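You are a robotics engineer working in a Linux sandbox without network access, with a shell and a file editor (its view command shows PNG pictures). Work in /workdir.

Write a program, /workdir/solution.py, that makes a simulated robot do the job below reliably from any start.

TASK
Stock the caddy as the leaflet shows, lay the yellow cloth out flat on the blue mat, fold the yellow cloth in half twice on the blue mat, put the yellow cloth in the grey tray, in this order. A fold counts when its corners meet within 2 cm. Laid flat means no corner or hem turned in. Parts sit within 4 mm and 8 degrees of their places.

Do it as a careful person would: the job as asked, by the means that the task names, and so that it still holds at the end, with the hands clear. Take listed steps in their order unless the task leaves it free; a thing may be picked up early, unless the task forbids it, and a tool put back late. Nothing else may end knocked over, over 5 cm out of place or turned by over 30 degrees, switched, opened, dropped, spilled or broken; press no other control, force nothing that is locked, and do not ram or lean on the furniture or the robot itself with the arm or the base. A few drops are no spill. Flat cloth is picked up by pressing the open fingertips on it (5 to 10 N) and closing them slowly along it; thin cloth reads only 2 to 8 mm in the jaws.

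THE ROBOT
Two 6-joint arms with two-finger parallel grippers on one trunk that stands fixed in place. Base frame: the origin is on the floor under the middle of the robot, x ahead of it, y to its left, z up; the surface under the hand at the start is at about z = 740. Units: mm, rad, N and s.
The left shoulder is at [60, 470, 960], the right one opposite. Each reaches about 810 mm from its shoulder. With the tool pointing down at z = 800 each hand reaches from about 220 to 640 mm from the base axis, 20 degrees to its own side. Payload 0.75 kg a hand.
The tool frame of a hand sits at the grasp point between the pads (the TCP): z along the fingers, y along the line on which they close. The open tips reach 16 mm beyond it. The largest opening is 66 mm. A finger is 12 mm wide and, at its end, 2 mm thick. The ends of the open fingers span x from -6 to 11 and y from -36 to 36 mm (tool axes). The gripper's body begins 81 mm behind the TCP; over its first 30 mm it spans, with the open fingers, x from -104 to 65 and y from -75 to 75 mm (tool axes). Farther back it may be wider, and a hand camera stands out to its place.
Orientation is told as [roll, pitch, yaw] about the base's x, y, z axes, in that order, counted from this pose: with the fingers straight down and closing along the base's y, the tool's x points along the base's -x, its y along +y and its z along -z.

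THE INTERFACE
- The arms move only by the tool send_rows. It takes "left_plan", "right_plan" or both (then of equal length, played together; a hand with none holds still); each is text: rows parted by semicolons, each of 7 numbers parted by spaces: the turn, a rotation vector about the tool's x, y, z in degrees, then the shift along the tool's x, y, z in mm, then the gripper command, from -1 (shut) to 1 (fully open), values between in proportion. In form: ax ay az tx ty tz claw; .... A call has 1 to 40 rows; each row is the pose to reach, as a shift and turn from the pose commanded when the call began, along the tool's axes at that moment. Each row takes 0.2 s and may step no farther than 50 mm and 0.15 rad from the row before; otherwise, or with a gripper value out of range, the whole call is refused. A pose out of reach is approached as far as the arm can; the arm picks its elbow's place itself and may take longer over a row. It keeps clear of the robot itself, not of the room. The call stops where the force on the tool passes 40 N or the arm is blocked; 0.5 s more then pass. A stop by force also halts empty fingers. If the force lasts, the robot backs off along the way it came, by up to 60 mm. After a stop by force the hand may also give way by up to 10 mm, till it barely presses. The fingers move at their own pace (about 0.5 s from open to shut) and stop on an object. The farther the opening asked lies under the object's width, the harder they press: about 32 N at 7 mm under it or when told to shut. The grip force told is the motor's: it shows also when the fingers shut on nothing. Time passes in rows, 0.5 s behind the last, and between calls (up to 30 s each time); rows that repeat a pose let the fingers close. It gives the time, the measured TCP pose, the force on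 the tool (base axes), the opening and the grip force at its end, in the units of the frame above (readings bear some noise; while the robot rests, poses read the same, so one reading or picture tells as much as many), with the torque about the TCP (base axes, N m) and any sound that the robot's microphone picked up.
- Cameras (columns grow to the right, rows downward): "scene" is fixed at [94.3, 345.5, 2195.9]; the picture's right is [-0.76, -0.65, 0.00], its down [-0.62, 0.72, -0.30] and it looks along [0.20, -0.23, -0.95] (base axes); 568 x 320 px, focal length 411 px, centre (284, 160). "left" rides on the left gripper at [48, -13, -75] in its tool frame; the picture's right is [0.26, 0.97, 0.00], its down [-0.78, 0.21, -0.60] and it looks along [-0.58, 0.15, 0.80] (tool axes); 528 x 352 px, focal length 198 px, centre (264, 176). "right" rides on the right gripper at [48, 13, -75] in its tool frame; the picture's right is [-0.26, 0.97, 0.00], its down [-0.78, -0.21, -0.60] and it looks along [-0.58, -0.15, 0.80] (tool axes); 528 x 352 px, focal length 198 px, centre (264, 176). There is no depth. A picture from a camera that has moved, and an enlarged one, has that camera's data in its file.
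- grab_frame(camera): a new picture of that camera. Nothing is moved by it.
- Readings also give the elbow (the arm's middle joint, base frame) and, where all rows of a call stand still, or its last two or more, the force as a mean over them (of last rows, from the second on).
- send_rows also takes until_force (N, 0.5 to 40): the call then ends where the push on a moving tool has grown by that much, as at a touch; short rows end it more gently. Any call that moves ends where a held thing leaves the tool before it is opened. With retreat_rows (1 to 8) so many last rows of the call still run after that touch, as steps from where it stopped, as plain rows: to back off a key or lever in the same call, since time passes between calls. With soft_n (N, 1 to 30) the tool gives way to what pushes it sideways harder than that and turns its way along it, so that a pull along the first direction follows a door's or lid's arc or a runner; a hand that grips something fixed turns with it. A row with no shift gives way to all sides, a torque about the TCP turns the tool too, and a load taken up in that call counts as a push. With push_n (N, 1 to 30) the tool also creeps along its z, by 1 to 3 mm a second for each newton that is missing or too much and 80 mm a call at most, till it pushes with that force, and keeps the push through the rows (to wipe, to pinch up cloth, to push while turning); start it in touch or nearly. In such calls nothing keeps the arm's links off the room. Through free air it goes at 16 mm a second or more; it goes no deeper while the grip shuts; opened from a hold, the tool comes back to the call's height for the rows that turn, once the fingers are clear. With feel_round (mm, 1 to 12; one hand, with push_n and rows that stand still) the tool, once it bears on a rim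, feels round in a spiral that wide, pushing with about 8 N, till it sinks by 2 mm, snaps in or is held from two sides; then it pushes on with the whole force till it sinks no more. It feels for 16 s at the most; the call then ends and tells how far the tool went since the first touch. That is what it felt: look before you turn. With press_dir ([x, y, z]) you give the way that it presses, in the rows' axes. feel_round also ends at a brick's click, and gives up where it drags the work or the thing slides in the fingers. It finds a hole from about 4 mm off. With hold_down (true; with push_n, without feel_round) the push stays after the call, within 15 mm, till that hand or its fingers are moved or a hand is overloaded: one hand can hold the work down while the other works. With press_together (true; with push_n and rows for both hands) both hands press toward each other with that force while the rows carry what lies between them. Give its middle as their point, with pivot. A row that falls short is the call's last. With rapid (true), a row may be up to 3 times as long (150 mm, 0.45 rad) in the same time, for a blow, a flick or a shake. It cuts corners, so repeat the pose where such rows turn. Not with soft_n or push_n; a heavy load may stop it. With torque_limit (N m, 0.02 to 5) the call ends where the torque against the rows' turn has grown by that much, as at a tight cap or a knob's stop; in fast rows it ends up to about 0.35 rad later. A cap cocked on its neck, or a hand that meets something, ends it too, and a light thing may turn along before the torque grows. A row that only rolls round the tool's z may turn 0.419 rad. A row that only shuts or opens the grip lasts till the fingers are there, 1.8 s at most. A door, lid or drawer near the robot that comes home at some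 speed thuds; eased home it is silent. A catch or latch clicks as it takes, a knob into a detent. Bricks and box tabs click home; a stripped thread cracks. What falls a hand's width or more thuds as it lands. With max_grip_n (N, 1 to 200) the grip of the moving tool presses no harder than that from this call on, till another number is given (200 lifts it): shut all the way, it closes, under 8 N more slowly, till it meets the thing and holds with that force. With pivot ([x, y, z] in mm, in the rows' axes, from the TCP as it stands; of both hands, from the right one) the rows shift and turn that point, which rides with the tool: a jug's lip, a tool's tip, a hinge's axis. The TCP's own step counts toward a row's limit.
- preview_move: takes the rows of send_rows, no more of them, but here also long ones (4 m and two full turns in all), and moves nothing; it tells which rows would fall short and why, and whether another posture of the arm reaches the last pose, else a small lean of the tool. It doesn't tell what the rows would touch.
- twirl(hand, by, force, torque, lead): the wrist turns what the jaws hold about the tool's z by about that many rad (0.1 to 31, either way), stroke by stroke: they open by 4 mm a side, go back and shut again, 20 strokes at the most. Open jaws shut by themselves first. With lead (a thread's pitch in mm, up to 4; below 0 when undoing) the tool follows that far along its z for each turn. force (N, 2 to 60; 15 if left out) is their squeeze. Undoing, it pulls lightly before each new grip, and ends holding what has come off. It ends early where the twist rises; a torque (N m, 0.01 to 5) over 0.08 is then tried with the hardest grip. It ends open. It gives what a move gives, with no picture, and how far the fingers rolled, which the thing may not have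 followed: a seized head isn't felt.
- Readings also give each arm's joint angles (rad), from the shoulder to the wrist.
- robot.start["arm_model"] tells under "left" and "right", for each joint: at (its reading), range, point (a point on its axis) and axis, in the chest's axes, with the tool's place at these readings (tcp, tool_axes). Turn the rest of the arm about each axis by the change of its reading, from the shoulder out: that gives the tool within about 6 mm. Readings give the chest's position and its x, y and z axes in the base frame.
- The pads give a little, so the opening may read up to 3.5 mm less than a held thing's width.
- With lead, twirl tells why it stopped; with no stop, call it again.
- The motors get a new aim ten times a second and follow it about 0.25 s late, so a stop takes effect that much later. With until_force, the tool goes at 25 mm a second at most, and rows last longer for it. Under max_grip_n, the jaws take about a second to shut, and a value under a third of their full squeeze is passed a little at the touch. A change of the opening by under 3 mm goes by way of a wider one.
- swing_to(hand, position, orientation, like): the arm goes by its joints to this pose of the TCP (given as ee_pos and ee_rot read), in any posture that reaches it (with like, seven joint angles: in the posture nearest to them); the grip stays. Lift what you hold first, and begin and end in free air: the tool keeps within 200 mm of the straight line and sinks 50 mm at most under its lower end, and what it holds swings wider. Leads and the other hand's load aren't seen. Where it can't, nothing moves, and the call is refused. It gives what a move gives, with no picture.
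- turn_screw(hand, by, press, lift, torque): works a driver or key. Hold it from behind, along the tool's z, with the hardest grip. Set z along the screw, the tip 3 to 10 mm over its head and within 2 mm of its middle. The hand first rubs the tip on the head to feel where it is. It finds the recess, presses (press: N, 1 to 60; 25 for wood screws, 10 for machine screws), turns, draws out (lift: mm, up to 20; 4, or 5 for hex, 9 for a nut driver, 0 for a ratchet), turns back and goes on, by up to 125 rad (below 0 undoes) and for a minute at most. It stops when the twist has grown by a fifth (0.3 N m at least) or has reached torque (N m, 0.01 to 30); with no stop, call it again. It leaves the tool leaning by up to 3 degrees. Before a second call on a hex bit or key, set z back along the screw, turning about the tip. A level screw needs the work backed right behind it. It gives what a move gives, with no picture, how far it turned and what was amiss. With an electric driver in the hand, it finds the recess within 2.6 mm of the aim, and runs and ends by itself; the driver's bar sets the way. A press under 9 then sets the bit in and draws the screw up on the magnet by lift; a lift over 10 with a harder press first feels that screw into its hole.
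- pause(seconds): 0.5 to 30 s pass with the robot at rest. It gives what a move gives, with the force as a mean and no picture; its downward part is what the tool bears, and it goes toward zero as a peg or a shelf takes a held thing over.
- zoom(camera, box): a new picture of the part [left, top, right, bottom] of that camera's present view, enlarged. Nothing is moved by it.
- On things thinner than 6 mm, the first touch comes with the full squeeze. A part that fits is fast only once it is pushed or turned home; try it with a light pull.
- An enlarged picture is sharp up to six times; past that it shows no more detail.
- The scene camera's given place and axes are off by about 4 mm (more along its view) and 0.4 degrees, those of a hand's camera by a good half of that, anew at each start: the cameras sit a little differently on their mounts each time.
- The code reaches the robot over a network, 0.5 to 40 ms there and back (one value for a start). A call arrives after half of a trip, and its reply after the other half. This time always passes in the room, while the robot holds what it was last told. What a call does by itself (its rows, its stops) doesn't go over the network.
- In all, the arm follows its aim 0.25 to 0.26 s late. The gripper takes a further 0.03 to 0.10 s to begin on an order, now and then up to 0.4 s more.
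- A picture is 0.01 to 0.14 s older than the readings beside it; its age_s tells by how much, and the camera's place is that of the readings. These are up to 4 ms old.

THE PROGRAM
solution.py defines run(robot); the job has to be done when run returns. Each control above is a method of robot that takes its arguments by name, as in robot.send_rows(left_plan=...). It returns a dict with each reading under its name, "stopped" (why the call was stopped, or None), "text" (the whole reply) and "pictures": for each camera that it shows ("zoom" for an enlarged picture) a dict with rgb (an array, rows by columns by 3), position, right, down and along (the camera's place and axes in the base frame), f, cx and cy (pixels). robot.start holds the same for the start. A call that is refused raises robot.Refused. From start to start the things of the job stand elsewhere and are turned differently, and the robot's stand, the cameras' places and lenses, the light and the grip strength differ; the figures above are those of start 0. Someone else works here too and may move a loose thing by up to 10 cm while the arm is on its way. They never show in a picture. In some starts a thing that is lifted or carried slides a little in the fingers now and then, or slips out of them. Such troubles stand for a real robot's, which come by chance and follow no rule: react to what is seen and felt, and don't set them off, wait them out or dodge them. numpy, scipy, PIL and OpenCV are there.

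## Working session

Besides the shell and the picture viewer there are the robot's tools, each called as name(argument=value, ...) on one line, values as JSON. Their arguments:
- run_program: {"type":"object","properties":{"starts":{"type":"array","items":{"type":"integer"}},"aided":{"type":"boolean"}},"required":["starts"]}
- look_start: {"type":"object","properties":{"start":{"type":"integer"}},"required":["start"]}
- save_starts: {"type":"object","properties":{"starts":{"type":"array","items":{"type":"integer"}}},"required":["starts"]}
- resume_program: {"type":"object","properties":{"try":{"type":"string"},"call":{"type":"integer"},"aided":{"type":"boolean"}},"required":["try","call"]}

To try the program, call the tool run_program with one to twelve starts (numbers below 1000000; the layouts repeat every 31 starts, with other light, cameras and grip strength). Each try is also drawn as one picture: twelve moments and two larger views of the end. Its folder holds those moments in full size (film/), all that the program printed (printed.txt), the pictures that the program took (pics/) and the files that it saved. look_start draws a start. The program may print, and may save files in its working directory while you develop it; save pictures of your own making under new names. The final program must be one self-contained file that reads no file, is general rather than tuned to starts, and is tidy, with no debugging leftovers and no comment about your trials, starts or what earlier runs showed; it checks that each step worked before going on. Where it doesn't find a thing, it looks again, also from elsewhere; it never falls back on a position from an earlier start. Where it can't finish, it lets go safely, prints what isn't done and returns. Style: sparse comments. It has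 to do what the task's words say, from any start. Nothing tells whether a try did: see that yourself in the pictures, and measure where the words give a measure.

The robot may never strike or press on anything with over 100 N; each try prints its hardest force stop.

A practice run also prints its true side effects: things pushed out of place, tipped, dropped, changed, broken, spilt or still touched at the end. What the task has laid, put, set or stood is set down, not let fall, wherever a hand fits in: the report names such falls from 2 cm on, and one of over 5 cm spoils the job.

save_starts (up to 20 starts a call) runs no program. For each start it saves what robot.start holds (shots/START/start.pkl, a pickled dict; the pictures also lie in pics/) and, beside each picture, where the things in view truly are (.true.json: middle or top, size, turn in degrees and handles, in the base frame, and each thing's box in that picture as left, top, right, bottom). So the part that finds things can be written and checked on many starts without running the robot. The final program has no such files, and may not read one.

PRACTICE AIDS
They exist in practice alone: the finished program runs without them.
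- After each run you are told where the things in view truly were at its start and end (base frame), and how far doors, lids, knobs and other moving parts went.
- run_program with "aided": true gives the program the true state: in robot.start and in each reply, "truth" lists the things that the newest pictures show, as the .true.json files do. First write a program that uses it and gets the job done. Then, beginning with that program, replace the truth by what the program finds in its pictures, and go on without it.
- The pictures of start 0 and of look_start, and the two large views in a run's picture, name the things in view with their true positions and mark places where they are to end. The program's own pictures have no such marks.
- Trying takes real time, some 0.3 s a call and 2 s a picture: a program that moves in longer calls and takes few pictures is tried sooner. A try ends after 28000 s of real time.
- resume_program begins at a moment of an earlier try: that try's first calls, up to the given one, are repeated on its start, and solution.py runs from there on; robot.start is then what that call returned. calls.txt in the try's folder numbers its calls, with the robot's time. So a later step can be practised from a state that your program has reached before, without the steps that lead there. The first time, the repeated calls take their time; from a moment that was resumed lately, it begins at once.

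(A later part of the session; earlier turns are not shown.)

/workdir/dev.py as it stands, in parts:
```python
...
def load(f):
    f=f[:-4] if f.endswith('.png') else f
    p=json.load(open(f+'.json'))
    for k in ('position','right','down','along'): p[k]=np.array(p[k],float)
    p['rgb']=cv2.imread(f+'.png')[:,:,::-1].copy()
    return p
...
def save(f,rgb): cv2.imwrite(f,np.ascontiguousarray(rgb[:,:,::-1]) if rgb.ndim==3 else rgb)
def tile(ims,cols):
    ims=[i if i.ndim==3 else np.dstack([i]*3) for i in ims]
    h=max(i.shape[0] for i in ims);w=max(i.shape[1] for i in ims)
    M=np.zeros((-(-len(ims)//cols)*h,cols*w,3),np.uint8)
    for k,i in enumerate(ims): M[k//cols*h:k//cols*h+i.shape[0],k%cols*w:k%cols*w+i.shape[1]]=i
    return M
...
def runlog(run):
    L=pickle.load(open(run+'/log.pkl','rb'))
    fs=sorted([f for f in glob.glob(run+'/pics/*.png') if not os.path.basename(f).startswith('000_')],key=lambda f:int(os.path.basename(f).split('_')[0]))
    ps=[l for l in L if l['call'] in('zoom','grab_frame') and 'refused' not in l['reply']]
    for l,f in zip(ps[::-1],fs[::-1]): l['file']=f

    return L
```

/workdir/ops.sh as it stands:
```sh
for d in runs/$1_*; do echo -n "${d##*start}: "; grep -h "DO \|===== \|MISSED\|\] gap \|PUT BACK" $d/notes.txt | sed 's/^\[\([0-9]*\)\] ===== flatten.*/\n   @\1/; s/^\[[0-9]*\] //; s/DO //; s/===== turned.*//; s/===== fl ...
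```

run_program(starts=[252,253,254,255,256,257,258,259,260,264,265,266], aided=true)

```text
start 252: the program ran to its end; ended at 1021 s after 533 calls; force stops 0; side effects: none; picture: runs/114_start252/film.png
truly, at the start (base frame, mm): cleaning caddy middle [374.0, 337.0, 757.0], turned 165.0 degrees; alcohol dispenser middle [565.0, 371.0, 789.0], turned 138.0 degrees; flux remover can middle [499.0, 73.0, 804.0], turned -145.0 degrees; lacquer bottle middle [665.0, 427.0, 786.0], turned 6.0 degrees; swab tube middle [592.0, 122.0, 794.0], turned 33.0 degrees; flux bottle middle [512.0, 468.0, 790.0], turned 99.0 degrees; solder tube middle [377.0, 516.0, 780.0], turned 145.0 degrees; yellow cloth middle [623.0, -309.0, 756.0], its own corners [[560.0, -326.0, 740.0], [611.0, -393.0, 744.0], [731.0, -256.0, 741.0], [582.0, -265.0, 744.0]], 27% lying open; blue mat top [425.0, 10.0, 742.0], turned -90.0 degrees; clean tray top [358.0, -325.0, 744.0], turned -90.0 degrees; grey tray middle [358.0, -325.0, 750.0], turned -90.0 degrees
truly, at the end (base frame, mm): cleaning caddy middle [375.0, 337.0, 757.0], turned 165.0 degrees; alcohol dispenser middle [426.0, 295.0, 794.0], turned 123.0 degrees; flux remover can middle [360.0, 311.0, 807.0], turned -131.0 degrees; lacquer bottle middle [304.0, 327.0, 791.0], turned -20.0 degrees; swab tube middle [443.0, 356.0, 797.0], turned -10.0 degrees; solder tube middle [320.0, 387.0, 785.0], turned 44.0 degrees; yellow cloth middle [361.0, -321.0, 749.0], its own corners [[417.0, -251.0, 759.0], [419.0, -251.0, 745.0], [415.0, -243.0, 747.0], [424.0, -246.0, 747.0]], 25% lying open; blue mat top [425.0, 10.0, 742.0], turned -90.0 degrees; clean tray top [358.0, -325.0, 744.0], turned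 -90.0 degrees; grey tray middle [358.0, -325.0, 750.0], turned -90.0 degrees
Done.

start 253: the program ran to its end; ended at 51 s after 25 calls; force stops 0; side effects: none; picture: runs/114_start253/film.png
truly, at the start (base frame, mm): cleaning caddy middle [367.0, 436.0, 757.0], turned 53.0 degrees; alcohol dispenser middle [705.0, 297.0, 789.0], turned 32.0 degrees; flux remover can middle [502.0, 52.0, 804.0], turned 62.0 degrees; lacquer bottle middle [544.0, 485.0, 786.0], turned -158.0 degrees; swab tube middle [477.0, 256.0, 792.0], turned -101.0 degrees; flux bottle middle [316.0, 139.0, 792.0], turned 50.0 degrees; solder tube middle [364.0, 266.0, 780.0], turned 18.0 degrees; yellow cloth middle [591.0, -340.0, 755.0], its own corners [[544.0, -354.0, 741.0], [600.0, -426.0, 754.0], [704.0, -302.0, 741.0], [555.0, -282.0, 741.0]], 26% lying open; blue mat top [425.0, 10.0, 742.0], turned -90.0 degrees; clean tray top [358.0, -325.0, 744.0], turned -90.0 degrees; grey tray middle [358.0, -325.0, 750.0], turned -90.0 degrees
truly, at the end (base frame, mm): cleaning caddy middle [367.0, 436.0, 757.0], turned 53.0 degrees; alcohol dispenser middle [782.0, 293.0, 789.0], turned 41.0 degrees; flux remover can middle [502.0, 52.0, 804.0], turned 62.0 degrees; lacquer bottle middle [544.0, 485.0, 786.0], turned -158.0 degrees; swab tube middle [477.0, 256.0, 792.0], turned -101.0 degrees; flux bottle middle [316.0, 139.0, 792.0], turned 50.0 degrees; solder tube middle [364.0, 266.0, 780.0], turned 18.0 degrees; yellow cloth middle [591.0, -340.0, 755.0], its own corners [[544.0, -354.0, 741.0], [600.0, -426.0, 754.0], [704.0, -302.0, 741.0], [555.0, -282.0, 741.0]], 26% lying open; blue mat top [425.0, 10.0, 742.0], turned -90.0 degrees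; clean tray top [358.0, -325.0, 744.0], turned -90.0 degrees; grey tray middle [358.0, -325.0, 750.0], turned -90.0 degrees
Stopped: the hand cannot get at the alcohol dispenser. Not done: stocking the caddy, laying the cloth flat, folding it twice, putting it in the tray.

start 254: the program ran to its end; ended at 591 s after 353 calls; force stops 0; side effects: none; picture: runs/114_start254/film.png
truly, at the start (base frame, mm): cleaning caddy middle [384.0, 315.0, 757.0], turned 178.0 degrees; alcohol dispenser middle [609.0, 276.0, 789.0], turned 121.0 degrees; flux remover can middle [727.0, 336.0, 802.0], turned -114.0 degrees; lacquer bottle middle [476.0, 53.0, 788.0], turned 116.0 degrees; swab tube middle [520.0, 231.0, 792.0], turned 147.0 degrees; flux bottle middle [282.0, 458.0, 790.0], turned -61.0 degrees; solder tube middle [268.0, 64.0, 782.0], turned -11.0 degrees; yellow cloth middle [624.0, -412.0, 756.0], its own corners [[578.0, -443.0, 741.0], [622.0, -503.0, 754.0], [723.0, -363.0, 741.0], [593.0, -348.0, 741.0]], 31% lying open; blue mat top [425.0, -40.0, 742.0], turned -90.0 degrees; clean tray top [358.0, -375.0, 744.0], turned -90.0 degrees; grey tray middle [358.0, -375.0, 750.0], turned -90.0 degrees
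truly, at the end (base frame, mm): cleaning caddy middle [384.0, 315.0, 757.0], turned 178.0 degrees; alcohol dispenser middle [443.0, 285.0, 794.0], turned 115.0 degrees; flux remover can middle [375.0, 287.0, 807.0], turned -72.0 degrees; lacquer bottle middle [317.0, 289.0, 791.0], turned 156.0 degrees; swab tube middle [445.0, 349.0, 797.0], turned 97.0 degrees; flux bottle middle [378.0, 351.0, 795.0], turned 27.0 degrees; solder tube middle [320.0, 352.0, 785.0], turned -33.0 degrees; yellow cloth middle [370.0, -367.0, 749.0], its own corners [[426.0, -293.0, 746.0], [435.0, -293.0, 746.0], [434.0, -316.0, 748.0], [431.0, -295.0, 745.0]], 26% lying open; blue mat top [425.0, -40.0, 742.0], turned -90.0 degrees; clean tray top [358.0, -375.0, 744.0], turned -90.0 degrees; grey tray middle [358.0, -375.0, 750.0], turned -90.0 degrees
Done.

start 255: the program ran to its end; ended at 676 s after 390 calls; force stops 0; side effects: none; picture: runs/114_start255/film.png
truly, at the start (base frame, mm): cleaning caddy middle [359.0, 316.0, 757.0], turned -87.0 degrees; alcohol dispenser middle [547.0, 471.0, 789.0], turned -64.0 degrees; flux remover can middle [554.0, 378.0, 802.0], turned -152.0 degrees; lacquer bottle middle [420.0, 73.0, 788.0], turned 95.0 degrees; swab tube middle [459.0, 458.0, 792.0], turned 124.0 degrees; flux bottle middle [657.0, 245.0, 790.0], turned -150.0 degrees; solder tube middle [531.0, 150.0, 782.0], turned 100.0 degrees; yellow cloth middle [631.0, -414.0, 756.0], its own corners [[585.0, -442.0, 741.0], [670.0, -465.0, 741.0], [722.0, -345.0, 741.0], [572.0, -383.0, 743.0]], 27% lying open; blue mat top [475.0, -40.0, 742.0], turned -90.0 degrees; clean tray top [408.0, -375.0, 744.0], turned -90.0 degrees; grey tray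 middle [408.0, -375.0, 750.0], turned -90.0 degrees
truly, at the end (base frame, mm): cleaning caddy middle [361.0, 315.0, 757.0], turned -87.0 degrees; alcohol dispenser middle [384.0, 377.0, 794.0], turned -35.0 degrees; flux remover can middle [390.0, 309.0, 807.0], turned 166.0 degrees; lacquer bottle middle [393.0, 250.0, 791.0], turned -130.0 degrees; swab tube middle [322.0, 372.0, 797.0], turned 100.0 degrees; flux bottle middle [327.0, 305.0, 795.0], turned -87.0 degrees; solder tube middle [330.0, 246.0, 785.0], turned 125.0 degrees; yellow cloth middle [404.0, -370.0, 748.0], its own corners [[453.0, -289.0, 746.0], [465.0, -290.0, 745.0], [461.0, -299.0, 747.0], [459.0, -298.0, 745.0]], 26% lying open; blue mat top [475.0, -40.0, 742.0], turned -90.0 degrees; clean tray top [408.0, -375.0, 744.0], turned -90.0 degrees; grey tray middle [408.0, -375.0, 750.0], turned -90.0 degrees
Done.

start 256: the program ran to its end; ended at 814 s after 456 calls; force stops 0; side effects: none; picture: runs/114_start256/film.png
truly, at the start (base frame, mm): cleaning caddy middle [336.0, 476.0, 757.0], turned 92.0 degrees; alcohol dispenser middle [316.0, 318.0, 789.0], turned -122.0 degrees; flux remover can middle [595.0, 546.0, 802.0], turned 164.0 degrees; lacquer bottle middle [344.0, 171.0, 788.0], turned -24.0 degrees; swab tube middle [516.0, 437.0, 792.0], turned 65.0 degrees; flux bottle middle [462.0, 361.0, 790.0], turned 146.0 degrees; solder tube middle [607.0, 359.0, 780.0], turned -56.0 degrees; yellow cloth middle [603.0, -288.0, 756.0], its own corners [[571.0, -327.0, 741.0], [630.0, -373.0, 752.0], [687.0, -198.0, 741.0], [543.0, -255.0, 741.0]], 27% lying open; blue mat top [425.0, 60.0, 742.0], turned -90.0 degrees; clean tray top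 [358.0, -275.0, 744.0], turned -90.0 degrees; grey tray middle [358.0, -275.0, 750.0], turned -90.0 degrees
truly, at the end (base frame, mm): cleaning caddy middle [336.0, 476.0, 757.0], turned 92.0 degrees; alcohol dispenser middle [313.0, 415.0, 794.0], turned -110.0 degrees; flux remover can middle [308.0, 482.0, 807.0], turned 96.0 degrees; lacquer bottle middle [306.0, 541.0, 791.0], turned -63.0 degrees; swab tube middle [374.0, 418.0, 797.0], turned 60.0 degrees; flux bottle middle [370.0, 484.0, 795.0], turned 179.0 degrees; solder tube middle [369.0, 543.0, 785.0], turned -46.0 degrees; yellow cloth middle [367.0, -261.0, 748.0], its own corners [[424.0, -185.0, 750.0], [431.0, -193.0, 747.0], [431.0, -197.0, 761.0], [418.0, -200.0, 747.0]], 26% lying open; blue mat top [425.0, 60.0, 742.0], turned -90.0 degrees; clean tray top [358.0, -275.0, 744.0], turned -90.0 degrees
Done.

start 257: the program ran to its end; ended at 1414 s after 690 calls; force stops 0; side effects: none; picture: runs/114_start257/film.png
truly, at the start (base frame, mm): cleaning caddy middle [401.0, 291.0, 757.0], turned -92.0 degrees; alcohol dispenser middle [396.0, 68.0, 791.0], turned 51.0 degrees; flux remover can middle [572.0, 153.0, 804.0], turned -66.0 degrees; lacquer bottle middle [513.0, 280.0, 786.0], turned -71.0 degrees; swab tube middle [672.0, 216.0, 792.0], turned -172.0 degrees; flux bottle middle [628.0, 372.0, 790.0], turned 51.0 degrees; solder tube middle [305.0, 337.0, 780.0], turned -164.0 degrees; yellow cloth middle [645.0, -401.0, 755.0], its own corners [[603.0, -435.0, 741.0], [652.0, -484.0, 757.0], [743.0, -327.0, 741.0], [595.0, -361.0, 741.0]], 28% lying open; blue mat top [475.0, -40.0, 742.0], turned -90.0 degrees; clean tray top [408.0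, -375.0, 744.0], turned -90.0 degrees; grey tray middle [408.0, -375.0, 750.0], turned -90.0 degrees
truly, at the end (base frame, mm): cleaning caddy middle [402.0, 291.0, 757.0], turned -92.0 degrees; alcohol dispenser middle [430.0, 350.0, 794.0], turned 83.0 degrees; flux remover can middle [429.0, 283.0, 807.0], turned -107.0 degrees; lacquer bottle middle [428.0, 223.0, 791.0], turned -7.0 degrees; swab tube middle [368.0, 353.0, 797.0], turned -126.0 degrees; flux bottle middle [367.0, 286.0, 795.0], turned 60.0 degrees; solder tube middle [366.0, 226.0, 785.0], turned -175.0 degrees; yellow cloth middle [445.0, -27.0, 744.0], its own corners [[576.0, 123.0, 750.0], [303.0, 101.0, 749.0], [309.0, -174.0, 744.0], [578.0, -151.0, 757.0]], 94% lying open; blue mat top [475.0, -40.0, 742.0], turned -90.0 degrees; clean tray top [408.0, -375.0, 744.0], turned -90.0 degrees; grey tray middle [408.0, -375.0, 750.0], turned -90.0 degrees
TimeoutError

start 258: the program ran to its end; ended at 982 s after 521 calls; force stops 0; side effects: none; picture: runs/114_start258/film.png
truly, at the start (base frame, mm): cleaning caddy middle [376.0, 188.0, 758.0], turned 84.0 degrees; alcohol dispenser middle [496.0, 259.0, 789.0], turned 85.0 degrees; flux remover can middle [465.0, 361.0, 802.0], turned -80.0 degrees; lacquer bottle middle [290.0, 352.0, 786.0], turned -48.0 degrees; swab tube middle [489.0, 48.0, 794.0], turned 156.0 degrees; flux bottle middle [532.0, 374.0, 790.0], turned 36.0 degrees; solder tube middle [670.0, 302.0, 780.0], turned 67.0 degrees; yellow cloth middle [617.0, -385.0, 755.0], its own corners [[570.0, -421.0, 740.0], [638.0, -447.0, 741.0], [705.0, -300.0, 741.0], [569.0, -328.0, 741.0]], 27% lying open; blue mat top [425.0, -40.0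, 742.0], turned -90.0 degrees; clean tray top [358.0, -375.0, 744.0], turned -90.0 degrees; grey tray middle [358.0, -375.0, 750.0], turned -90.0 degrees
truly, at the end (base frame, mm): cleaning caddy middle [376.0, 188.0, 758.0], turned 84.0 degrees; alcohol dispenser middle [342.0, 133.0, 796.0], turned 60.0 degrees; flux remover can middle [349.0, 199.0, 809.0], turned -124.0 degrees; lacquer bottle middle [356.0, 258.0, 791.0], turned -117.0 degrees; swab tube middle [406.0, 125.0, 799.0], turned -174.0 degrees; flux bottle middle [411.0, 191.0, 796.0], turned 38.0 degrees; solder tube middle [419.0, 250.0, 786.0], turned -54.0 degrees; yellow cloth middle [359.0, -374.0, 747.0], its own corners [[301.0, -300.0, 747.0], [295.0, -306.0, 745.0], [299.0, -308.0, 749.0], [301.0, -298.0, 748.0]], 26% lying open; blue mat top [425.0, -40.0, 742.0], turned -90.0 degrees; clean tray top [358.0, -375.0, 744.0], turned -90.0 degrees; grey tray middle [358.0, -375.0, 750.0], turned -90.0 degrees
Done.

start 259: the program ran to its end; ended at 628 s after 376 calls; force stops 0; side effects: none; picture: runs/114_start259/film.png
truly, at the start (base frame, mm): cleaning caddy middle [391.0, 364.0, 757.0], turned 171.0 degrees; alcohol dispenser middle [719.0, 277.0, 789.0], turned -162.0 degrees; flux remover can middle [537.0, 216.0, 802.0], turned 12.0 degrees; lacquer bottle middle [538.0, 428.0, 786.0], turned 158.0 degrees; swab tube middle [422.0, 209.0, 792.0], turned 158.0 degrees; flux bottle middle [644.0, 214.0, 790.0], turned 168.0 degrees; solder tube middle [545.0, 351.0, 780.0], turned 97.0 degrees; yellow cloth middle [622.0, -383.0, 756.0], its own corners [[563.0, -408.0, 741.0], [620.0, -468.0, 752.0], [736.0, -325.0, 741.0], [566.0, -347.0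, 742.0]], 27% lying open; blue mat top [475.0, -40.0, 742.0], turned -90.0 degrees; clean tray top [408.0, -375.0, 744.0], turned -90.0 degrees; grey tray middle [408.0, -375.0, 750.0], turned -90.0 degrees
truly, at the end (base frame, mm): cleaning caddy middle [394.0, 362.0, 757.0], turned 171.0 degrees; alcohol dispenser middle [450.0, 326.0, 794.0], turned 165.0 degrees; flux remover can middle [383.0, 336.0, 807.0], turned 18.0 degrees; lacquer bottle middle [325.0, 345.0, 791.0], turned 152.0 degrees; swab tube middle [460.0, 390.0, 797.0], turned 107.0 degrees; flux bottle middle [393.0, 398.0, 795.0], turned 134.0 degrees; solder tube middle [335.0, 407.0, 785.0], turned 98.0 degrees; yellow cloth middle [408.0, -383.0, 747.0], its own corners [[345.0, -314.0, 749.0], [342.0, -315.0, 749.0], [345.0, -316.0, 752.0], [347.0, -307.0, 749.0]], 26% lying open; blue mat top [475.0, -40.0, 742.0], turned -90.0 degrees; clean tray top [408.0, -375.0, 744.0], turned -90.0 degrees; grey tray middle [408.0, -375.0, 750.0], turned -90.0 degrees
Done.

start 260: the program ran to its end; ended at 1435 s after 732 calls; force stops 0; side effects: none; picture: runs/114_start260/film.png
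truly, at the start (base frame, mm): cleaning caddy middle [408.0, 172.0, 759.0], turned 61.0 degrees; alcohol dispenser middle [322.0, 373.0, 789.0], turned -158.0 degrees; flux remover can middle [603.0, 479.0, 802.0], turned -138.0 degrees; lacquer bottle middle [726.0, 265.0, 786.0], turned 8.0 degrees; swab tube middle [688.0, 184.0, 792.0], turned -128.0 degrees; flux bottle middle [542.0, 197.0, 790.0], turned 88.0 degrees; solder tube middle [591.0, 240.0, 780.0], turned 151.0 degrees; yellow cloth middle [641.0, -370.0, 755.0], its own corners [[601.0, -399.0, 741.0], [667.0, -452.0, 753.0], [727.0, -295.0, 741.0], [582.0, -342.0, 746.0]], 28% lying open; blue mat top [475.0, -40.0, 742.0], turned -90.0 degrees; clean tray top [408.0, -375.0, 744.0], turned -90.0 degrees; grey tray middle [408.0, -375.0, 750.0], turned -90.0 degrees
truly, at the end (base frame, mm): cleaning caddy middle [410.0, 171.0, 759.0], turned 61.0 degrees; alcohol dispenser middle [358.0, 133.0, 796.0], turned 173.0 degrees; flux remover can middle [390.0, 192.0, 809.0], turned 136.0 degrees; lacquer bottle middle [418.0, 243.0, 792.0], turned -152.0 degrees; swab tube middle [413.0, 101.0, 800.0], turned 162.0 degrees; flux bottle middle [444.0, 161.0, 797.0], turned 49.0 degrees; solder tube middle [474.0, 212.0, 786.0], turned 143.0 degrees; yellow cloth middle [481.0, -70.0, 752.0], its own corners [[442.0, -10.0, 743.0], [561.0, -243.0, 743.0], [465.0, -9.0, 743.0], [441.0, -8.0, 743.0]], 42% lying open; blue mat top [475.0, -40.0, 742.0], turned -90.0 degrees; clean tray top [408.0, -375.0, 744.0], turned -90.0 degrees; grey tray middle [408.0, -375.0, 750.0], turned -90.0 degrees
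TimeoutError

start 264: the program ran to its end; ended at 1444 s after 696 calls; force stops 0; side effects: none; picture: runs/114_start264/film.png
truly, at the start (base frame, mm): cleaning caddy middle [317.0, 251.0, 757.0], turned -75.0 degrees; alcohol dispenser middle [565.0, 259.0, 789.0], turned 25.0 degrees; flux remover can middle [462.0, 382.0, 802.0], turned -111.0 degrees; lacquer bottle middle [647.0, 182.0, 786.0], turned -179.0 degrees; swab tube middle [506.0, 176.0, 792.0], turned -67.0 degrees; flux bottle middle [435.0, 220.0, 790.0], turned 11.0 degrees; solder tube middle [576.0, 348.0, 780.0], turned 5.0 degrees; yellow cloth middle [633.0, -447.0, 753.0], its own corners [[576.0, -455.0, 740.0], [606.0, -524.0, 748.0], [757.0, -414.0, 741.0], [594.0, -411.0, 744.0]], 27% lying open; blue mat top [425.0, -90.0, 742.0], turned -90.0 degrees; clean tray top [358.0, -425.0, 744.0], turned -90.0 degrees; grey tray middle [358.0, -425.0, 750.0], turned -90.0 degrees
truly, at the end (base frame, mm): cleaning caddy middle [317.0, 251.0, 757.0], turned -75.0 degrees; alcohol dispenser middle [326.0, 315.0, 794.0], turned 18.0 degrees; flux remover can middle [346.0, 251.0, 807.0], turned -136.0 degrees; lacquer bottle middle [362.0, 194.0, 791.0], turned -76.0 degrees; swab tube middle [265.0, 300.0, 797.0], turned -29.0 degrees; flux bottle middle [284.0, 235.0, 795.0], turned 28.0 degrees; solder tube middle [301.0, 177.0, 785.0], turned 19.0 degrees; yellow cloth middle [429.0, -78.0, 744.0], its own corners [[284.0, 61.0, 749.0], [543.0, 37.0, 756.0], [573.0, -217.0, 750.0], [292.0, -213.0, 743.0]], 95% lying open; blue mat top [425.0, -90.0, 742.0], turned -90.0 degrees; clean tray top [358.0, -425.0, 744.0], turned -90.0 degrees; grey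 tray middle [358.0, -425.0, 750.0], turned -90.0 degrees
TimeoutError

start 265: the program ran to its end; ended at 664 s after 377 calls; force stops 1, the hardest at 40 N; side effects: none; picture: runs/114_start265/film.png
truly, at the start (base frame, mm): cleaning caddy middle [357.0, 138.0, 758.0], turned -87.0 degrees; alcohol dispenser middle [517.0, 249.0, 789.0], turned 45.0 degrees; flux remover can middle [506.0, 18.0, 804.0], turned -148.0 degrees; lacquer bottle middle [538.0, 156.0, 786.0], turned 132.0 degrees; swab tube middle [593.0, 377.0, 792.0], turned -51.0 degrees; flux bottle middle [653.0, 171.0, 790.0], turned 33.0 degrees; solder tube middle [446.0, 397.0, 780.0], turned -171.0 degrees; yellow cloth middle [620.0, -470.0, 755.0], its own corners [[562.0, -480.0, 741.0], [601.0, -548.0, 754.0], [741.0, -442.0, 741.0], [598.0, -422.0, 741.0]], 26% lying open; blue mat top [425.0, -90.0, 742.0], turned -90.0 degrees; clean tray top [358.0, -425.0, 744.0], turned -90.0 degrees; grey tray middle [358.0, -425.0, 750.0], turned -90.0 degrees
truly, at the end (base frame, mm): cleaning caddy middle [357.0, 137.0, 759.0], turned -87.0 degrees; alcohol dispenser middle [380.0, 199.0, 795.0], turned 30.0 degrees; flux remover can middle [385.0, 132.0, 809.0], turned -178.0 degrees; lacquer bottle middle [389.0, 73.0, 793.0], turned -111.0 degrees; swab tube middle [317.0, 196.0, 798.0], turned -57.0 degrees; flux bottle middle [323.0, 129.0, 797.0], turned 98.0 degrees; solder tube middle [327.0, 69.0, 788.0], turned -156.0 degrees; yellow cloth middle [357.0, -412.0, 747.0], its own corners [[412.0, -334.0, 745.0], [406.0, -330.0, 749.0], [414.0, -345.0, 751.0], [410.0, -337.0, 745.0]], 26% lying open; blue mat top [425.0, -90.0, 742.0], turned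 -90.0 degrees; clean tray top [358.0, -425.0, 744.0], turned -90.0 degrees; grey tray middle [358.0, -425.0, 750.0], turned -90.0 degrees
Done.

start 266: the program ran to its end; ended at 1258 s after 623 calls; force stops 0; side effects: none; picture: runs/114_start266/film.png
truly, at the start (base frame, mm): cleaning caddy middle [408.0, 450.0, 757.0], turned -71.0 degrees; alcohol dispenser middle [630.0, 523.0, 789.0], turned -150.0 degrees; flux remover can middle [704.0, 309.0, 802.0], turned -93.0 degrees; lacquer bottle middle [317.0, 261.0, 786.0], turned 11.0 degrees; swab tube middle [417.0, 99.0, 794.0], turned -24.0 degrees; flux bottle middle [531.0, 101.0, 792.0], turned -18.0 degrees; solder tube middle [769.0, 362.0, 780.0], turned -66.0 degrees; yellow cloth middle [599.0, -358.0, 756.0], its own corners [[551.0, -399.0, 740.0], [622.0, -437.0, 750.0], [680.0, -252.0, 741.0], [541.0, -348.0, 746.0]], 27% lying open; blue mat top [425.0, 10.0, 742.0], turned -90.0 degrees; clean tray top [358.0, -325.0, 744.0], turned -90.0 degrees; grey tray middle [358.0, -325.0, 750.0], turned -90.0 degrees
truly, at the end (base frame, mm): cleaning caddy middle [408.0, 450.0, 757.0], turned -71.0 degrees; alcohol dispenser middle [413.0, 516.0, 794.0], turned -142.0 degrees; flux remover can middle [436.0, 452.0, 807.0], turned -126.0 degrees; lacquer bottle middle [456.0, 397.0, 791.0], turned 160.0 degrees; swab tube middle [354.0, 496.0, 797.0], turned 28.0 degrees; flux bottle middle [378.0, 433.0, 795.0], turned 44.0 degrees; solder tube middle [396.0, 376.0, 785.0], turned -74.0 degrees; yellow cloth middle [361.0, -307.0, 748.0], its own corners [[420.0, -231.0, 752.0], [414.0, -230.0, 753.0], [423.0, -243.0, 761.0], [417.0, -233.0, 747.0]], 25%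 lying open; blue mat top [425.0, 10.0, 742.0], turned -90.0 degrees; clean tray top [358.0, -325.0, 744.0], turned -90.0 degrees; grey tray middle [358.0, -325.0, 750.0], turned -90.0 degrees
Done.
```

```bash
cd /workdir; bash ops.sh 114 | sed 's/( /(/g; s/ )/)/g' | cut -c1-620; grep -c CUT runs/114_*/notes.txt | tr '\n' ' ' | sed 's/runs.114_start//g; s/.notes.txt//g'; cat src/stock.py
```

```text
252:  @198 tip ch hem s FLAT FOLD1(273 12 267 3) g2:138,279 g14:140,279 FOLD2(12 9 7 6) g14:154,144 TRAY(17 17 8 7) g23:147,157 TIDY(18 17 8 7) g24:147,160 @346 tip* x ch hemn hem s FLAT FOLD1(17 278 9 269) g6:138,287 g12:137,287 FOLD2(11 7 11 12) g12:144,142 TRAY(9 2 9 9) g10:136,148 
253: 
254:  @198 tip hemn ch* hemn FLAT FOLD1(10 273 7 277) g16:141,286 g12:139,286 FOLD2(6 9 19 16) g18:146,147 TRAY(5 9 23 21) g3:152,149 
255:  @199 tip ch hemn s hem s FLAT FOLD1(15 278 8 274) g18:139,288 g11:138,288 PUT BACK FOLD2(11 11 33 21) g19:148,140 TIDY(11 13 11 11) g10:150,140 TRAY(11 12 10 2) g8:145,152 
256:  @215 tip ch hemn s hem s hemF s hem s FLAT FOLD1(262 13 283 27) g15:140,287 g14:137,287 PUT BACK FOLD2(15 12 7 15) g12:147,142 TRAY(17 11 5 13) g22:148,146 TIDY(16 11 4 13) g20:147,146 
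257:  @199 tip ch x hemn hem s FLAT FOLD1(17 273 11 272) g27:139,287 @332 hemn* x hemn* ch* ch hemn s hem FLAT FOLD1(11 275 19 274) g25:138,290 @504 hemn* ch* tip x ch hemn s hem s hemF 
258:  @198 tip ch hemn hem s FLAT FOLD1(276 9 266 30) g13:142,288 g27:141,288 @344 hemn* ch* hemn s FLAT FOLD1(271 11 279 13) g16:141,286 g12:143,286 FOLD2(2 9 7 7) g15:145,144 TRAY(2 8 4 10) g10:153,146 
259:  @217 tip ch hemn hem FLAT FOLD1(271 9 280 9) g9:137,279 g11:138,279 FOLD2(6 4 4 9) g9:139,147 TRAY(7 3 3 9) g11:147,143 
260:  @235 tip hemn tip* ch hemn hem s FLAT FOLD1(13 278 7 269) g45:131,283 @432 x hemn* x ch* hemn hem s hemF s FLAT FOLD1(3 277 5 277) g1:139,282 g6:138,282 PUT BACK FOLD2(2 17 16 16) g16:142,141 TRAY(1 19 22 14) g28:150,145 TIDY(1 13 15 15) g24:150,145 @718 tip* 
264:  @198 tip ch hemn s FLAT FOLD1(9 274 11 279) g2:136,281 g11:138,281 FOLD2(7 6 6 6) g11:143,141 TRAY(6 6 22 24) g32:148,154 TIDY(5 5 22 23) g31:148,153 @348 tip* ch hemn s hem s hemF s FLAT FOLD1(5 270 19 282) g6:140,291 g20:135,291 FOLD2(9 20 7 9) g6:156,139 TIDY(9 19 5 12) g4:157,140 @551 tip* hemn ch* hemn s hem s hemF 
265:  @199 tip ch hemn s hem s FLAT FOLD1(3 266 23 277) g6:130,284 g17:142,284 FOLD2(6 18 19 3) g6:142,147 TRAY(4 7 17 9) g19:148,144 
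266:  @237 tip ch hemn s FLAT FOLD1(10 277 9 274) g4:140,289 g8:133,289 FOLD2(11 4 19 11) g27:140,138 TIDY(11 4 9 2) g12:142,139 TRAY(10 2 23 15) g37:150,152 TIDY(10 2 23 15) g31:149,151 @393 tip* x ch hemn hem s hemF s FLAT FOLD1(8 271 14 283) g6:145,285 g13:138,285 FOLD2(7 6 9 6) g9:141,138 TRAY(4 7 15 11) g23:143,143 TIDY(4 6 16 12) g20:144,145 
252:0 253:0 254:0 255:0 256:0 257:0 258:0 259:0 260:2 264:0 265:1 266:1 

# ---------------------------------------------------------------- stocking the caddy

class Slipped(Exception):
    pass


class Stocker(Worker):
    SPINS = np.radians(np.arange(-165, 166, 15))

    def __init__(self, body, world):
        super().__init__(body, world)
        self.arm, self.caddy = body.left, world.caddy

    def best(self, options, gap, ignore):
        """Of these (tool pose, pose to come from, cost), the one within reach that leaves the hand most room."""
        arm, chosen, merit = self.arm, None, -np.inf
        for T, before, cost in sorted(options, key=lambda o: o[2]):
            if 15 - cost > merit and arm.reaches(T) and arm.reaches(before):
                cost += 12 * max(0, .7 - arm.joints(T)[4])
                room = min(self.room(arm, blend(T, before, t), gap, ignore) for t in (0, .5, 1))
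                room = min(room, 15, np.vstack(arm.shape(T, gap, 0))[:, 2].min() - TABLE)
                if room > 1 and room - cost > merit:
                    chosen, merit = T, room - cost
        note('best', ignore[0].name, merit)
        return chosen

    def grasp_for(self, part, gap, back, *ignore):
        p = apply(part.pose, part.grip_at * UP)
        for spins, leans in ((self.SPINS, np.arange(-.9, 1.25, .1)), (np.arange(-.8, .8, .04), np.arange(.6, 1.4, .03))):
            poses = [(leaning(p, self.arm.bearing(p) + spin, lean), 2 * abs(spin) + 9 * abs(lean))
                     for spin in spins for lean in leans if lean * np.cos(spin) > -.35]
            T = self.best([(T, drawn_back(T, back), cost) for T, cost in poses], gap, [part, *ignore])
            if T is not None:
                return T

    def clear_way_to(self, part, gap, back):
        nearer = [p for p in self.world.parts if not p.stocked and norm(p.xy - part.xy) < 230
                  and norm(p.xy - self.arm.shoulder[:2]) < norm(part.xy - self.arm.shoulder[:2])]
        if not nearer:
            raise Failed('the hand cannot get at the %s' % part.name)
        other = min(nearer, key=lambda p: (self.grasp_for(part, gap, back, p) is None, norm(p.xy - part.xy)))
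        if self.pick(other):
            self.stand_aside(other, part.xy)

    def pick(self, part):
        """Take the standing part. False if it was not where it had been seen, or not caught."""
        arm, body, world = self.arm, self.body, self.world
        gap, back = min(OPEN, 2 * part.radius + 22), part.height - part.grip_at + TIP + 18
        T = self.grasp_for(part, gap, back)
        if T is None:
            self.clear_way_to(part, gap, back)
            return False
        self.travel(arm, drawn_back(T, back), opening=OPEN)
        self.refresh([world.look(arm.side), self.overview()])
        if norm(part.xy - T[:2, 3]) > 12:
            return False
        world.loosen(part.slot, [3, 3, 0, 0, 0, 0])
        if not world.fit(world.zoom(arm.side, apply(part.pose, part.hull(10))), part, .4):
            self.seek(part)
            return False
        T = pose(apply(part.pose, part.grip_at * UP), T[:3, :3])
        body.move(arm, drawn_back(T, back - 14), opening=gap, speed=70)
        for z in (12, 0):
            body.correct(arm)
            body.move(arm, drawn_back(T, z), speed=90)
            note('down', arm.tool[:3, 3] - arm.goal[:3, 3], arm.force)
            if arm.tool[2, 3] - T[2, 3] > z + 9:
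                body.move(arm, drawn_back(T, back))
                return False
        body.jaws([arm], 2 * part.radius + 5)
        body.jaws([arm], 0)
        note('closed', arm.gap)
        if abs(arm.gap - 2 * part.radius + 1.5) > 6:
            body.jaws([arm], gap)
            body.move(arm, drawn_back(T, back))
            return False
        world.put(part, inv(arm.tool) @ part.pose, [1.5, 1.5, 1, .03, .03, 1e-4], arm)
        body.move(arm, shifted(T, 25 * UP), speed=70, rest=1)
        return self.check_hold(part, 14) or self.set_down(part, part.xy)

    def check_hold(self, part, play=30):
        """See how the part lies in the fingers. False if it has slid farther than `play`."""
        world, held = self.world, part.local()
        if not self.arm.grips:
            raise Slipped
        world.loosen(part.slot, [1, 1, 1.5, .02, .02, 0])
        if not world.fit(world.zoom(self.arm.side, apply(part.pose, part.hull(14)[:24])), part, .83):
            guesses = [drawn_back(held, slide) for slide in range(0, 50, 7)]
            world.fit_best(world.look(self.arm.side), part, guesses, [3, 3, 3, .035, .035, 1e-4])
            note('GLOBAL')
        note('hold', (inv(held) @ part.local())[:3, 3], np.degrees(rotvec((inv(held) @ part.local())[:3, :3])), self.arm.gap)
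        return inv(part.local())[2, 3] < part.grip_at + play and self.arm.gap > 2 * part.radius - 7.5

    def standing_at(self, part, foot, like):
        """The tool pose nearest to `like` that holds the part upright with its foot there."""
        axis = (like @ part.local())[:3, 2]
        R = rot(unit(np.cross(axis, UP)) * np.arccos(np.clip(axis[2], -1, 1))) @ like[:3, :3]
        return pose(foot - R @ part.local()[:3, 3], R)

    def release_for(self, part, foot):
        arm = self.arm
        turn = arm.bearing(foot) - heading(arm.tool[:, 1]) + np.pi / 2
        poses = [(self.standing_at(part, foot, pose(R=rot(0, 0, turn + spin)) @ arm.tool), 2 * abs(spin))
                 for spin in self.SPINS]
        return self.best([(T, shifted(T, 55 * UP), cost) for T, cost in poses], min(OPEN, 2 * part.radius + 10), [part])

    def let_go(self, part):
        arm, body = self.arm, self.body
        self.world.put(part, pose(part.pose[:3, 3]))
        body.jaws([arm], min(OPEN, 2 * part.radius + 10))
        body.move(arm, shifted(arm.goal, (part.pose[2, 3] + part.height + 18 - tips(arm.goal)[2]) * UP), speed=90)
        body.jaws([arm], OPEN)

    def set_down(self, part, xy):
        arm, foot = self.arm, at(xy, self.world.ground(xy))
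        self.body.move(arm, self.standing_at(part, foot + 9 * UP, arm.goal), speed=50)
        self.body.correct(arm)
        self.body.move(arm, self.standing_at(part, foot - 2 * UP, arm.goal), speed=30)
        self.let_go(part)

    def stand_aside(self, part, away_from=(0, 0)):
        """Set the part down on a free spot within easy reach, to take it anew."""
        arm, world = self.arm, self.world
        spots = [np.array([x, y]) for x in range(290, 600, 30) for y in range(0, 580, 30)
                 if norm(np.subtract((x, y), away_from)) > 240]
        for xy in sorted(spots, key=lambda s: norm(s - part.xy)):
            foot = at(xy, world.ground(xy))
            if 300 < norm(xy - arm.shoulder[:2]) < 540 and world.clearance(foot + part.hull()) > 45 \
                    and len({world.ground(xy + d[:2] * (part.radius + 6)) for d in ring(8)}) == 1:
                T = self.release_for(part, foot)
                if T is not None:
                    self.travel(arm, shifted(T, 25 * UP), speed=170)
                    self.check_hold(part)
                    return self.set_down(part, xy)
        raise Failed('there is no room to set the %s down' % part.name)

    def sight_caddy(self, part):
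        """Measure the caddy from the hand. False if it had to be looked for."""
        world, caddy = self.world, self.caddy
        view = world.look(self.arm.side)
        world.loosen(caddy.slot, [2, 2, .3, .002, .002, .015])
        found = world.fit(view, caddy, .5) is not False
        if not found and not self.locate(caddy, [view, self.overview()], caddy.xy):
            self.seek(caddy)
        self.refresh([view], part)
        return found

    def insert(self, part):
        """Put the held part into its hole. True if it was let go there."""
        arm, body, caddy = self.arm, self.body, self.caddy
        depth = caddy.height - caddy.FLOOR
        T = self.release_for(part, caddy.seat(part))
        if T is None or T[2, 2] > -.85:
            return self.stand_aside(part)

        def lower(height, aside=(0, 0), **options):
            body.move(arm, *(self.standing_at(part, caddy.seat(part) + at(d, height), T)
                             for d in np.reshape(aside, (-1, 2))), **options)
            if not arm.grips:
                raise Slipped
            note('lower', height, part.pose[:3, 3] - caddy.seat(part), np.degrees(part.pose[:2, 2]), arm.force, arm.way)
            return part.pose[:3, 3] - caddy.seat(part)

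        self.travel(arm, shifted(T, (depth + 60) * UP), speed=170)
        if not self.check_hold(part):
            return self.stand_aside(part)
        if not self.sight_caddy(part):
            return False
        lower(depth + 18, speed=90, rest=1)
        body.correct(arm)
        if not (self.check_hold(part) and self.sight_caddy(part)):
            return False
        for height, share in ((11, .8), (7, .6), (3.5, .5)):
            if lower(depth + height, speed=30)[2] > depth + height + 7:
                return False
            body.correct(arm, share=share)
        miss = lower(depth - 7, speed=25)
        for reach in (1.2, 2.5):
            if miss[2] > depth - 3.5:
                miss = lower(depth - 7, np.vstack([ring(8)[:, :2] * reach, (0, 0)]), speed=30)
        if miss[2] > depth - 3.5:
            lower(depth + 25, speed=60)
            return False
        miss = lower(-2, speed=45)
        if miss[2] > 2:
            miss = lower(-4, np.vstack([ring(6)[:, :2] * 1.2, (0, 0)]), speed=30)
        self.let_go(part)
        return True

    def sits(self, part):
        """Whether the hand camera shows the part down in its hole."""
        world, caddy = self.world, self.caddy
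        self.sight_caddy(part)
        if norm(part.xy - caddy.seat(part)[:2]) > 15:
            return False
        world.put(part, pose(caddy.seat(part)), [.5, .5, 6, .02, .02, 1e-4])
        view = world.zoom(self.arm.side, apply(part.pose, part.hull(12)))
        fitted = world.fit(view, part, .35)
        note('sits', part.pose[:3, 3] - caddy.seat(part))
        return fitted and norm(part.pose[:3, 3] - caddy.seat(part)) < 4

    def empty_hands(self):
        for part in self.world.parts:
            if part.holder:
                self.stand_aside(part)

    def stock(self, part):
        for attempt in range(12):
            try:
                if part.holder and attempt % 4 == 3:
                    self.stand_aside(part)
                if (part.holder or self.pick(part)) and self.insert(part) and self.sits(part):
                    part.stocked = True
                    return
            except Slipped:
                note('SLIPPED', self.body.reply['text'][:300])
                self.world.put(part, None)
                self.body.jaws([self.arm], OPEN)
                self.seek(part)
        raise Failed('the %s did not go into the caddy' % part.name)
```

```bash
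cd /workdir && cat fa.py; python3 fa.py 113 t | cut -c1-210; python3 fa.py 114 t | cut -c1-210
```

```text
# fa.py NNN [1|2|t]: fold errors in the cloth's frame (along, left, z)
import sys,glob,re,numpy as np
n=np.linalg.norm
def P(v): return '%3d,%3d'%tuple(np.round(v[:2]))
for r in sorted(glob.glob('runs/%s*'%sys.argv[1])):
    raw=open(r+'/notes.txt').read().split('\n');o=[l.split()[2:4] for l in raw if '] FROM' in l]
    if o: raw=[l for l in open('runs/'+o[0][0]+'/notes.txt').read().split('\n') if l[:1]=='[' and int(l[1:].split(']')[0])<=int(o[0][1])]+raw
    N=[re.sub(r'^\[\d+\] ','',l) for l in raw];name=r.split('start')[1];T=None
    for e,l in enumerate(N):
        if not re.match('===== (fold|tray)',l): continue
        kind=l[6:11].strip();b=max([0]+[i for i in range(e) if N[i].startswith('=====')]);call=raw[e].split(']')[0][1:]
        S=[(l.split(' tips')[0],np.array(eval(l.split('tips')[1].split('C')[0]),float),np.array(eval(l.split(' C ')[1]),float)) for l in N[b:e] if ' tips ' in l]
        F=np.array(re.findall(r'-?\d+',[l for l in N[:e] if l.startswith('cloth')][-1])[:12],float).reshape(4,3)
        U=[k for k,s in enumerate(S) if s[0]=='up']
        if not U: continue
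        S=S[U[-1]:];M=[s for s in S if s[0]=='mid']
        if kind!='tray':
            if len(M)<4: continue
            t,C=M[-1][1:];a=(t[0]-t[1])[:2];a/=n(a);R=np.array([[a[1],-a[0],0],[a[0],a[1],0],[0,0,1]]);after=[s[2] for s in S[len(M)+1:]]
        sk=float(([0]+[l.split()[1] for l in N[:e] if l.startswith('skew')])[-1]);m=sk<0
        if kind=='fold1':
            T=[n(S[0][2]-p,axis=1).argmin() for p in S[0][1]];B=sorted(set(range(4))-set(T),key=lambda k:-C[k,1])
            if '1' in sys.argv[2]: print(name,call,'F1 %3d'%sk,*['| tip '+P(R@(t[j]-C[B[j]]))+' Bmv '+P(R@(C-M[-2][2])[B[j]])+' '+P(R@(F-C)[B[j]])+' T-B '+P(R@(after[0][T[j]]-after[0][B[j]]))+' > '+P(R@(F[T[j]]-F[B[j]]))+' z%2d/%2d'%(F[B[j],2]-742,F[T[j],2]-742) for j in (0,1)])
        elif kind=='fold2':
            if T is None: T,B=[1,2],[0,3]
            if m: T,B,t=T[::-1],B[::-1],t[::-1];R=np.diag([1,-1,1])@R;S[0]=(0,S[0][1][::-1],S[0][2])
            K=[T[0],T[1],B[1]];F0=np.array(re.findall(r'-?\d+',[l for l in N[:e] if l.startswith('cloth')][-2])[:12],float).reshape(4,3)
            if '2' in sys.argv[2]: print(name,call,'F2 T2-B2',P((F0[T[1]]-F0[B[1]])*[1,1-2*m,1]),'B2-tip'+'RL'[m],P((F0[B[1]]-S[0][1][1])*[1,1-2*m,1]),'| tip',P(R@(t[1]-C[B[0]])),'Bmv',P(R@(F-C)[B[0]]),'| go',*[P(R@(after[0][k]-after[0][B[0]])) for k in K[1:]],'| T1 T2 B2',*[P(R@(F[k]-F[B[0]])) for k in K],'z',(F[[B[0]]+K,2]-742).astype(int))
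            mid2=F
        elif 't' in sys.argv[2]:
            print(name,call,'tray',*['| '+s[0]+' '+' '.join(P(Q@(s[2][k]-s[2][B[0]])) for k in K) for s,Q in ((('f2',0,mid2),R),*[(s,np.array([[0,1,0],[2*m-1,0,0],[0,0,1]])) for s in [('end',0,F)]])])
230 521 tray | f2   1, -2   5,  3   4, -1 | end   1, -2   2,  2  -7, -4
231 416 tray | f2   4,  2  12, -7   2, -9 | end   3,  5   6, -3  -4, -9
232 582 tray | f2   9,  1  10,  1   2, -3 | end   5,  2   6,  3  -7, -2
234 371 tray | f2   3, -1  14,  4   2,  0 | end  -1,  0   6,  6 -23, -6
234 578 tray | f2   9,  2   3, -3  -8, -5 | end  10,  4   5, -2 -10, -4
235 436 tray | f2  10,  8   6,  0   0, -3 | end  10,  6   2,  1  -5, -7
236 381 tray | f2   3,  1   1, -4  -3, -7 | end   3,  2   3, -2  -8, -7
248 348 tray | f2  10, 14  10, 15  -3,  4 | end   7, 10   5, 11 -13, -1
248 602 tray | f2   5,  5  -3,  4   1,-10 | end   4,  6  -5,  3  -1, -9
249 499 tray | f2   6,  4   2,-11  -3, -9 | end   5,  4   2,-11  -5, -8
250 441 tray | f2  10,  4   9,  6   4, 13 | end   8,  6   8,  9  -8,  5
251 422 tray | f2   3,  5   4, -1   0,-11 | end   3,  5   3,  0  -6, -8
252 336 tray | f2   6,  1   5, -6  -2,-12 | end   7,  2   6, -6  -8,-15
252 529 tray | f2  10,  3   5, -8   6,  3 | end   8,  4   5, -5   0,  2
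254 349 tray | f2   4,  4   2, -5 -15,  4 | end   2,  5   2, -4 -21, -3
255 386 tray | f2  11,  4  12, -8  -6, 20 | end   9,  6   8, -6  -1, -2
256 444 tray | f2   9,  8  -5, 13   6,  3 | end   8,  7  -7, 14  -5,  1
258 517 tray | f2   7,  6   8,  8   1,  7 | end   6,  6   8,  6  -2,  4
259 372 tray | f2   2,  3   8,  4  -1,  4 | end   1,  3   8,  5  -1,  3
260 708 tray | f2  -2,  0   8, 12  -7, 16 | end  -1,  1  10, 10 -11, 15
264 338 tray | f2   6, -3   1, -6  -5, -4 | end   6, -2   1, -5 -17,-17
265 373 tray | f2   4, -4   9, 14   0, -3 | end   3, -2   7,  4  -8, -4
266 387 tray | f2  10,  4   7,  2 -11, -1 | end   9,  4   8,  2 -13, -8
266 610 tray | f2   4, -6   4,  0  -3, -6 | end   2, -3   3,  4 -10, -4
```

```bash
cd /workdir && tail -12 runs/114_start253/notes.txt | cut -c1-150; python3 - <<'E'
from dev import *
L=runlog('runs/114_start253');ims=[]
for i,l in enumerate(L):
    if i>18 and 'file' in l:
        p=cv2.resize(load(l['file'])['rgb'],(480,300));cv2.putText(p,'%d %s'%(i+1,l['args']['camera']),(3,12),0,.45,(255,255,255),1);ims.append(p)
save('v/a.png',tile(ims[-2:],2))
E
grep -n "class Leaflet" -A22 src/vision.py
```

```text
[20] fit solder tube left 93 / 103 rms 0.45 y 0.31 d [-0.05 -0.01 -0.02 -0.01 -0.01  0.  ]
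[20] fit solder tube left 101 / 108 rms 0.40 y 0.81 d [ 0.05 -0.13 -0.04  0.01  0.    0.  ]
[20] fit solder tube scene 99 / 105 rms 0.41 y 0.45 d [-0.02  0.04  0.   -0.   -0.01  0.  ]
[20] == alcohol dispenser 29.50
[20] best alcohol dispenser 11.40
[23] GONE alcohol dispenser
[23] search alcohol dispenser [782. 296.] 0.00 0.89 1033
[23] fit alcohol dispenser left 93 / 101 rms 0.41 y 1.10 d [-1.59 -2.68  0.1   0.   -0.01 -0.  ]
[23] fit alcohol dispenser scene 70 / 70 rms 0.34 y 0.19 d [-0.07 -0.03 -0.01  0.   -0.01  0.  ]
[23] best alcohol dispenser -inf
[23] best alcohol dispenser -inf
[25] real 93.46 cpu 13.78
234:class Leaflet(Thing):
235-    """A card folded like a tent; its x axis points from the printed side to the back."""
236-    HALF, HEIGHT = np.array([96., 210.]), 265.
237-    yaws = np.arange(-.5, .51, .05)
238-    grid, radius = 8., 231.
239-
240-    def face(self, across, up):
241-        return np.array([[self.HALF[0] * (z / self.HEIGHT - 1), y, z] for z in up for y in across])
242-
243-    def probes(self):
244-        across = np.linspace(-200, 200, 7)
245-        return [(np.vstack([self.face([0], [8]), self.face(across, [8]), self.face([-203, 203], [40, 80, 120])]), PALE),
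246-                (np.vstack([self.face(across, [0]) - [9, 0, 0], self.face([-222, 222], [3, 25, 50])]), ANY & ~PALE)]
247-
248-    def distance(self, X):
249-        slope = unit([self.HEIGHT, self.HALF[0]])
250-        d = np.c_[(abs(X[:, 0]) - self.HALF[0]) * slope[0] + X[:, 2] * slope[1],
251-                  abs(X[:, 1]) - self.HALF[1], X[:, 2] - self.HEIGHT]
252-        return norm(np.maximum(d, 0)) + np.minimum(d.max(1), 0) - 8
253-
254-
255-class Part(Thing):
256-    """A container, given by its profile of (height, radius), and its hole in the caddy."""
```

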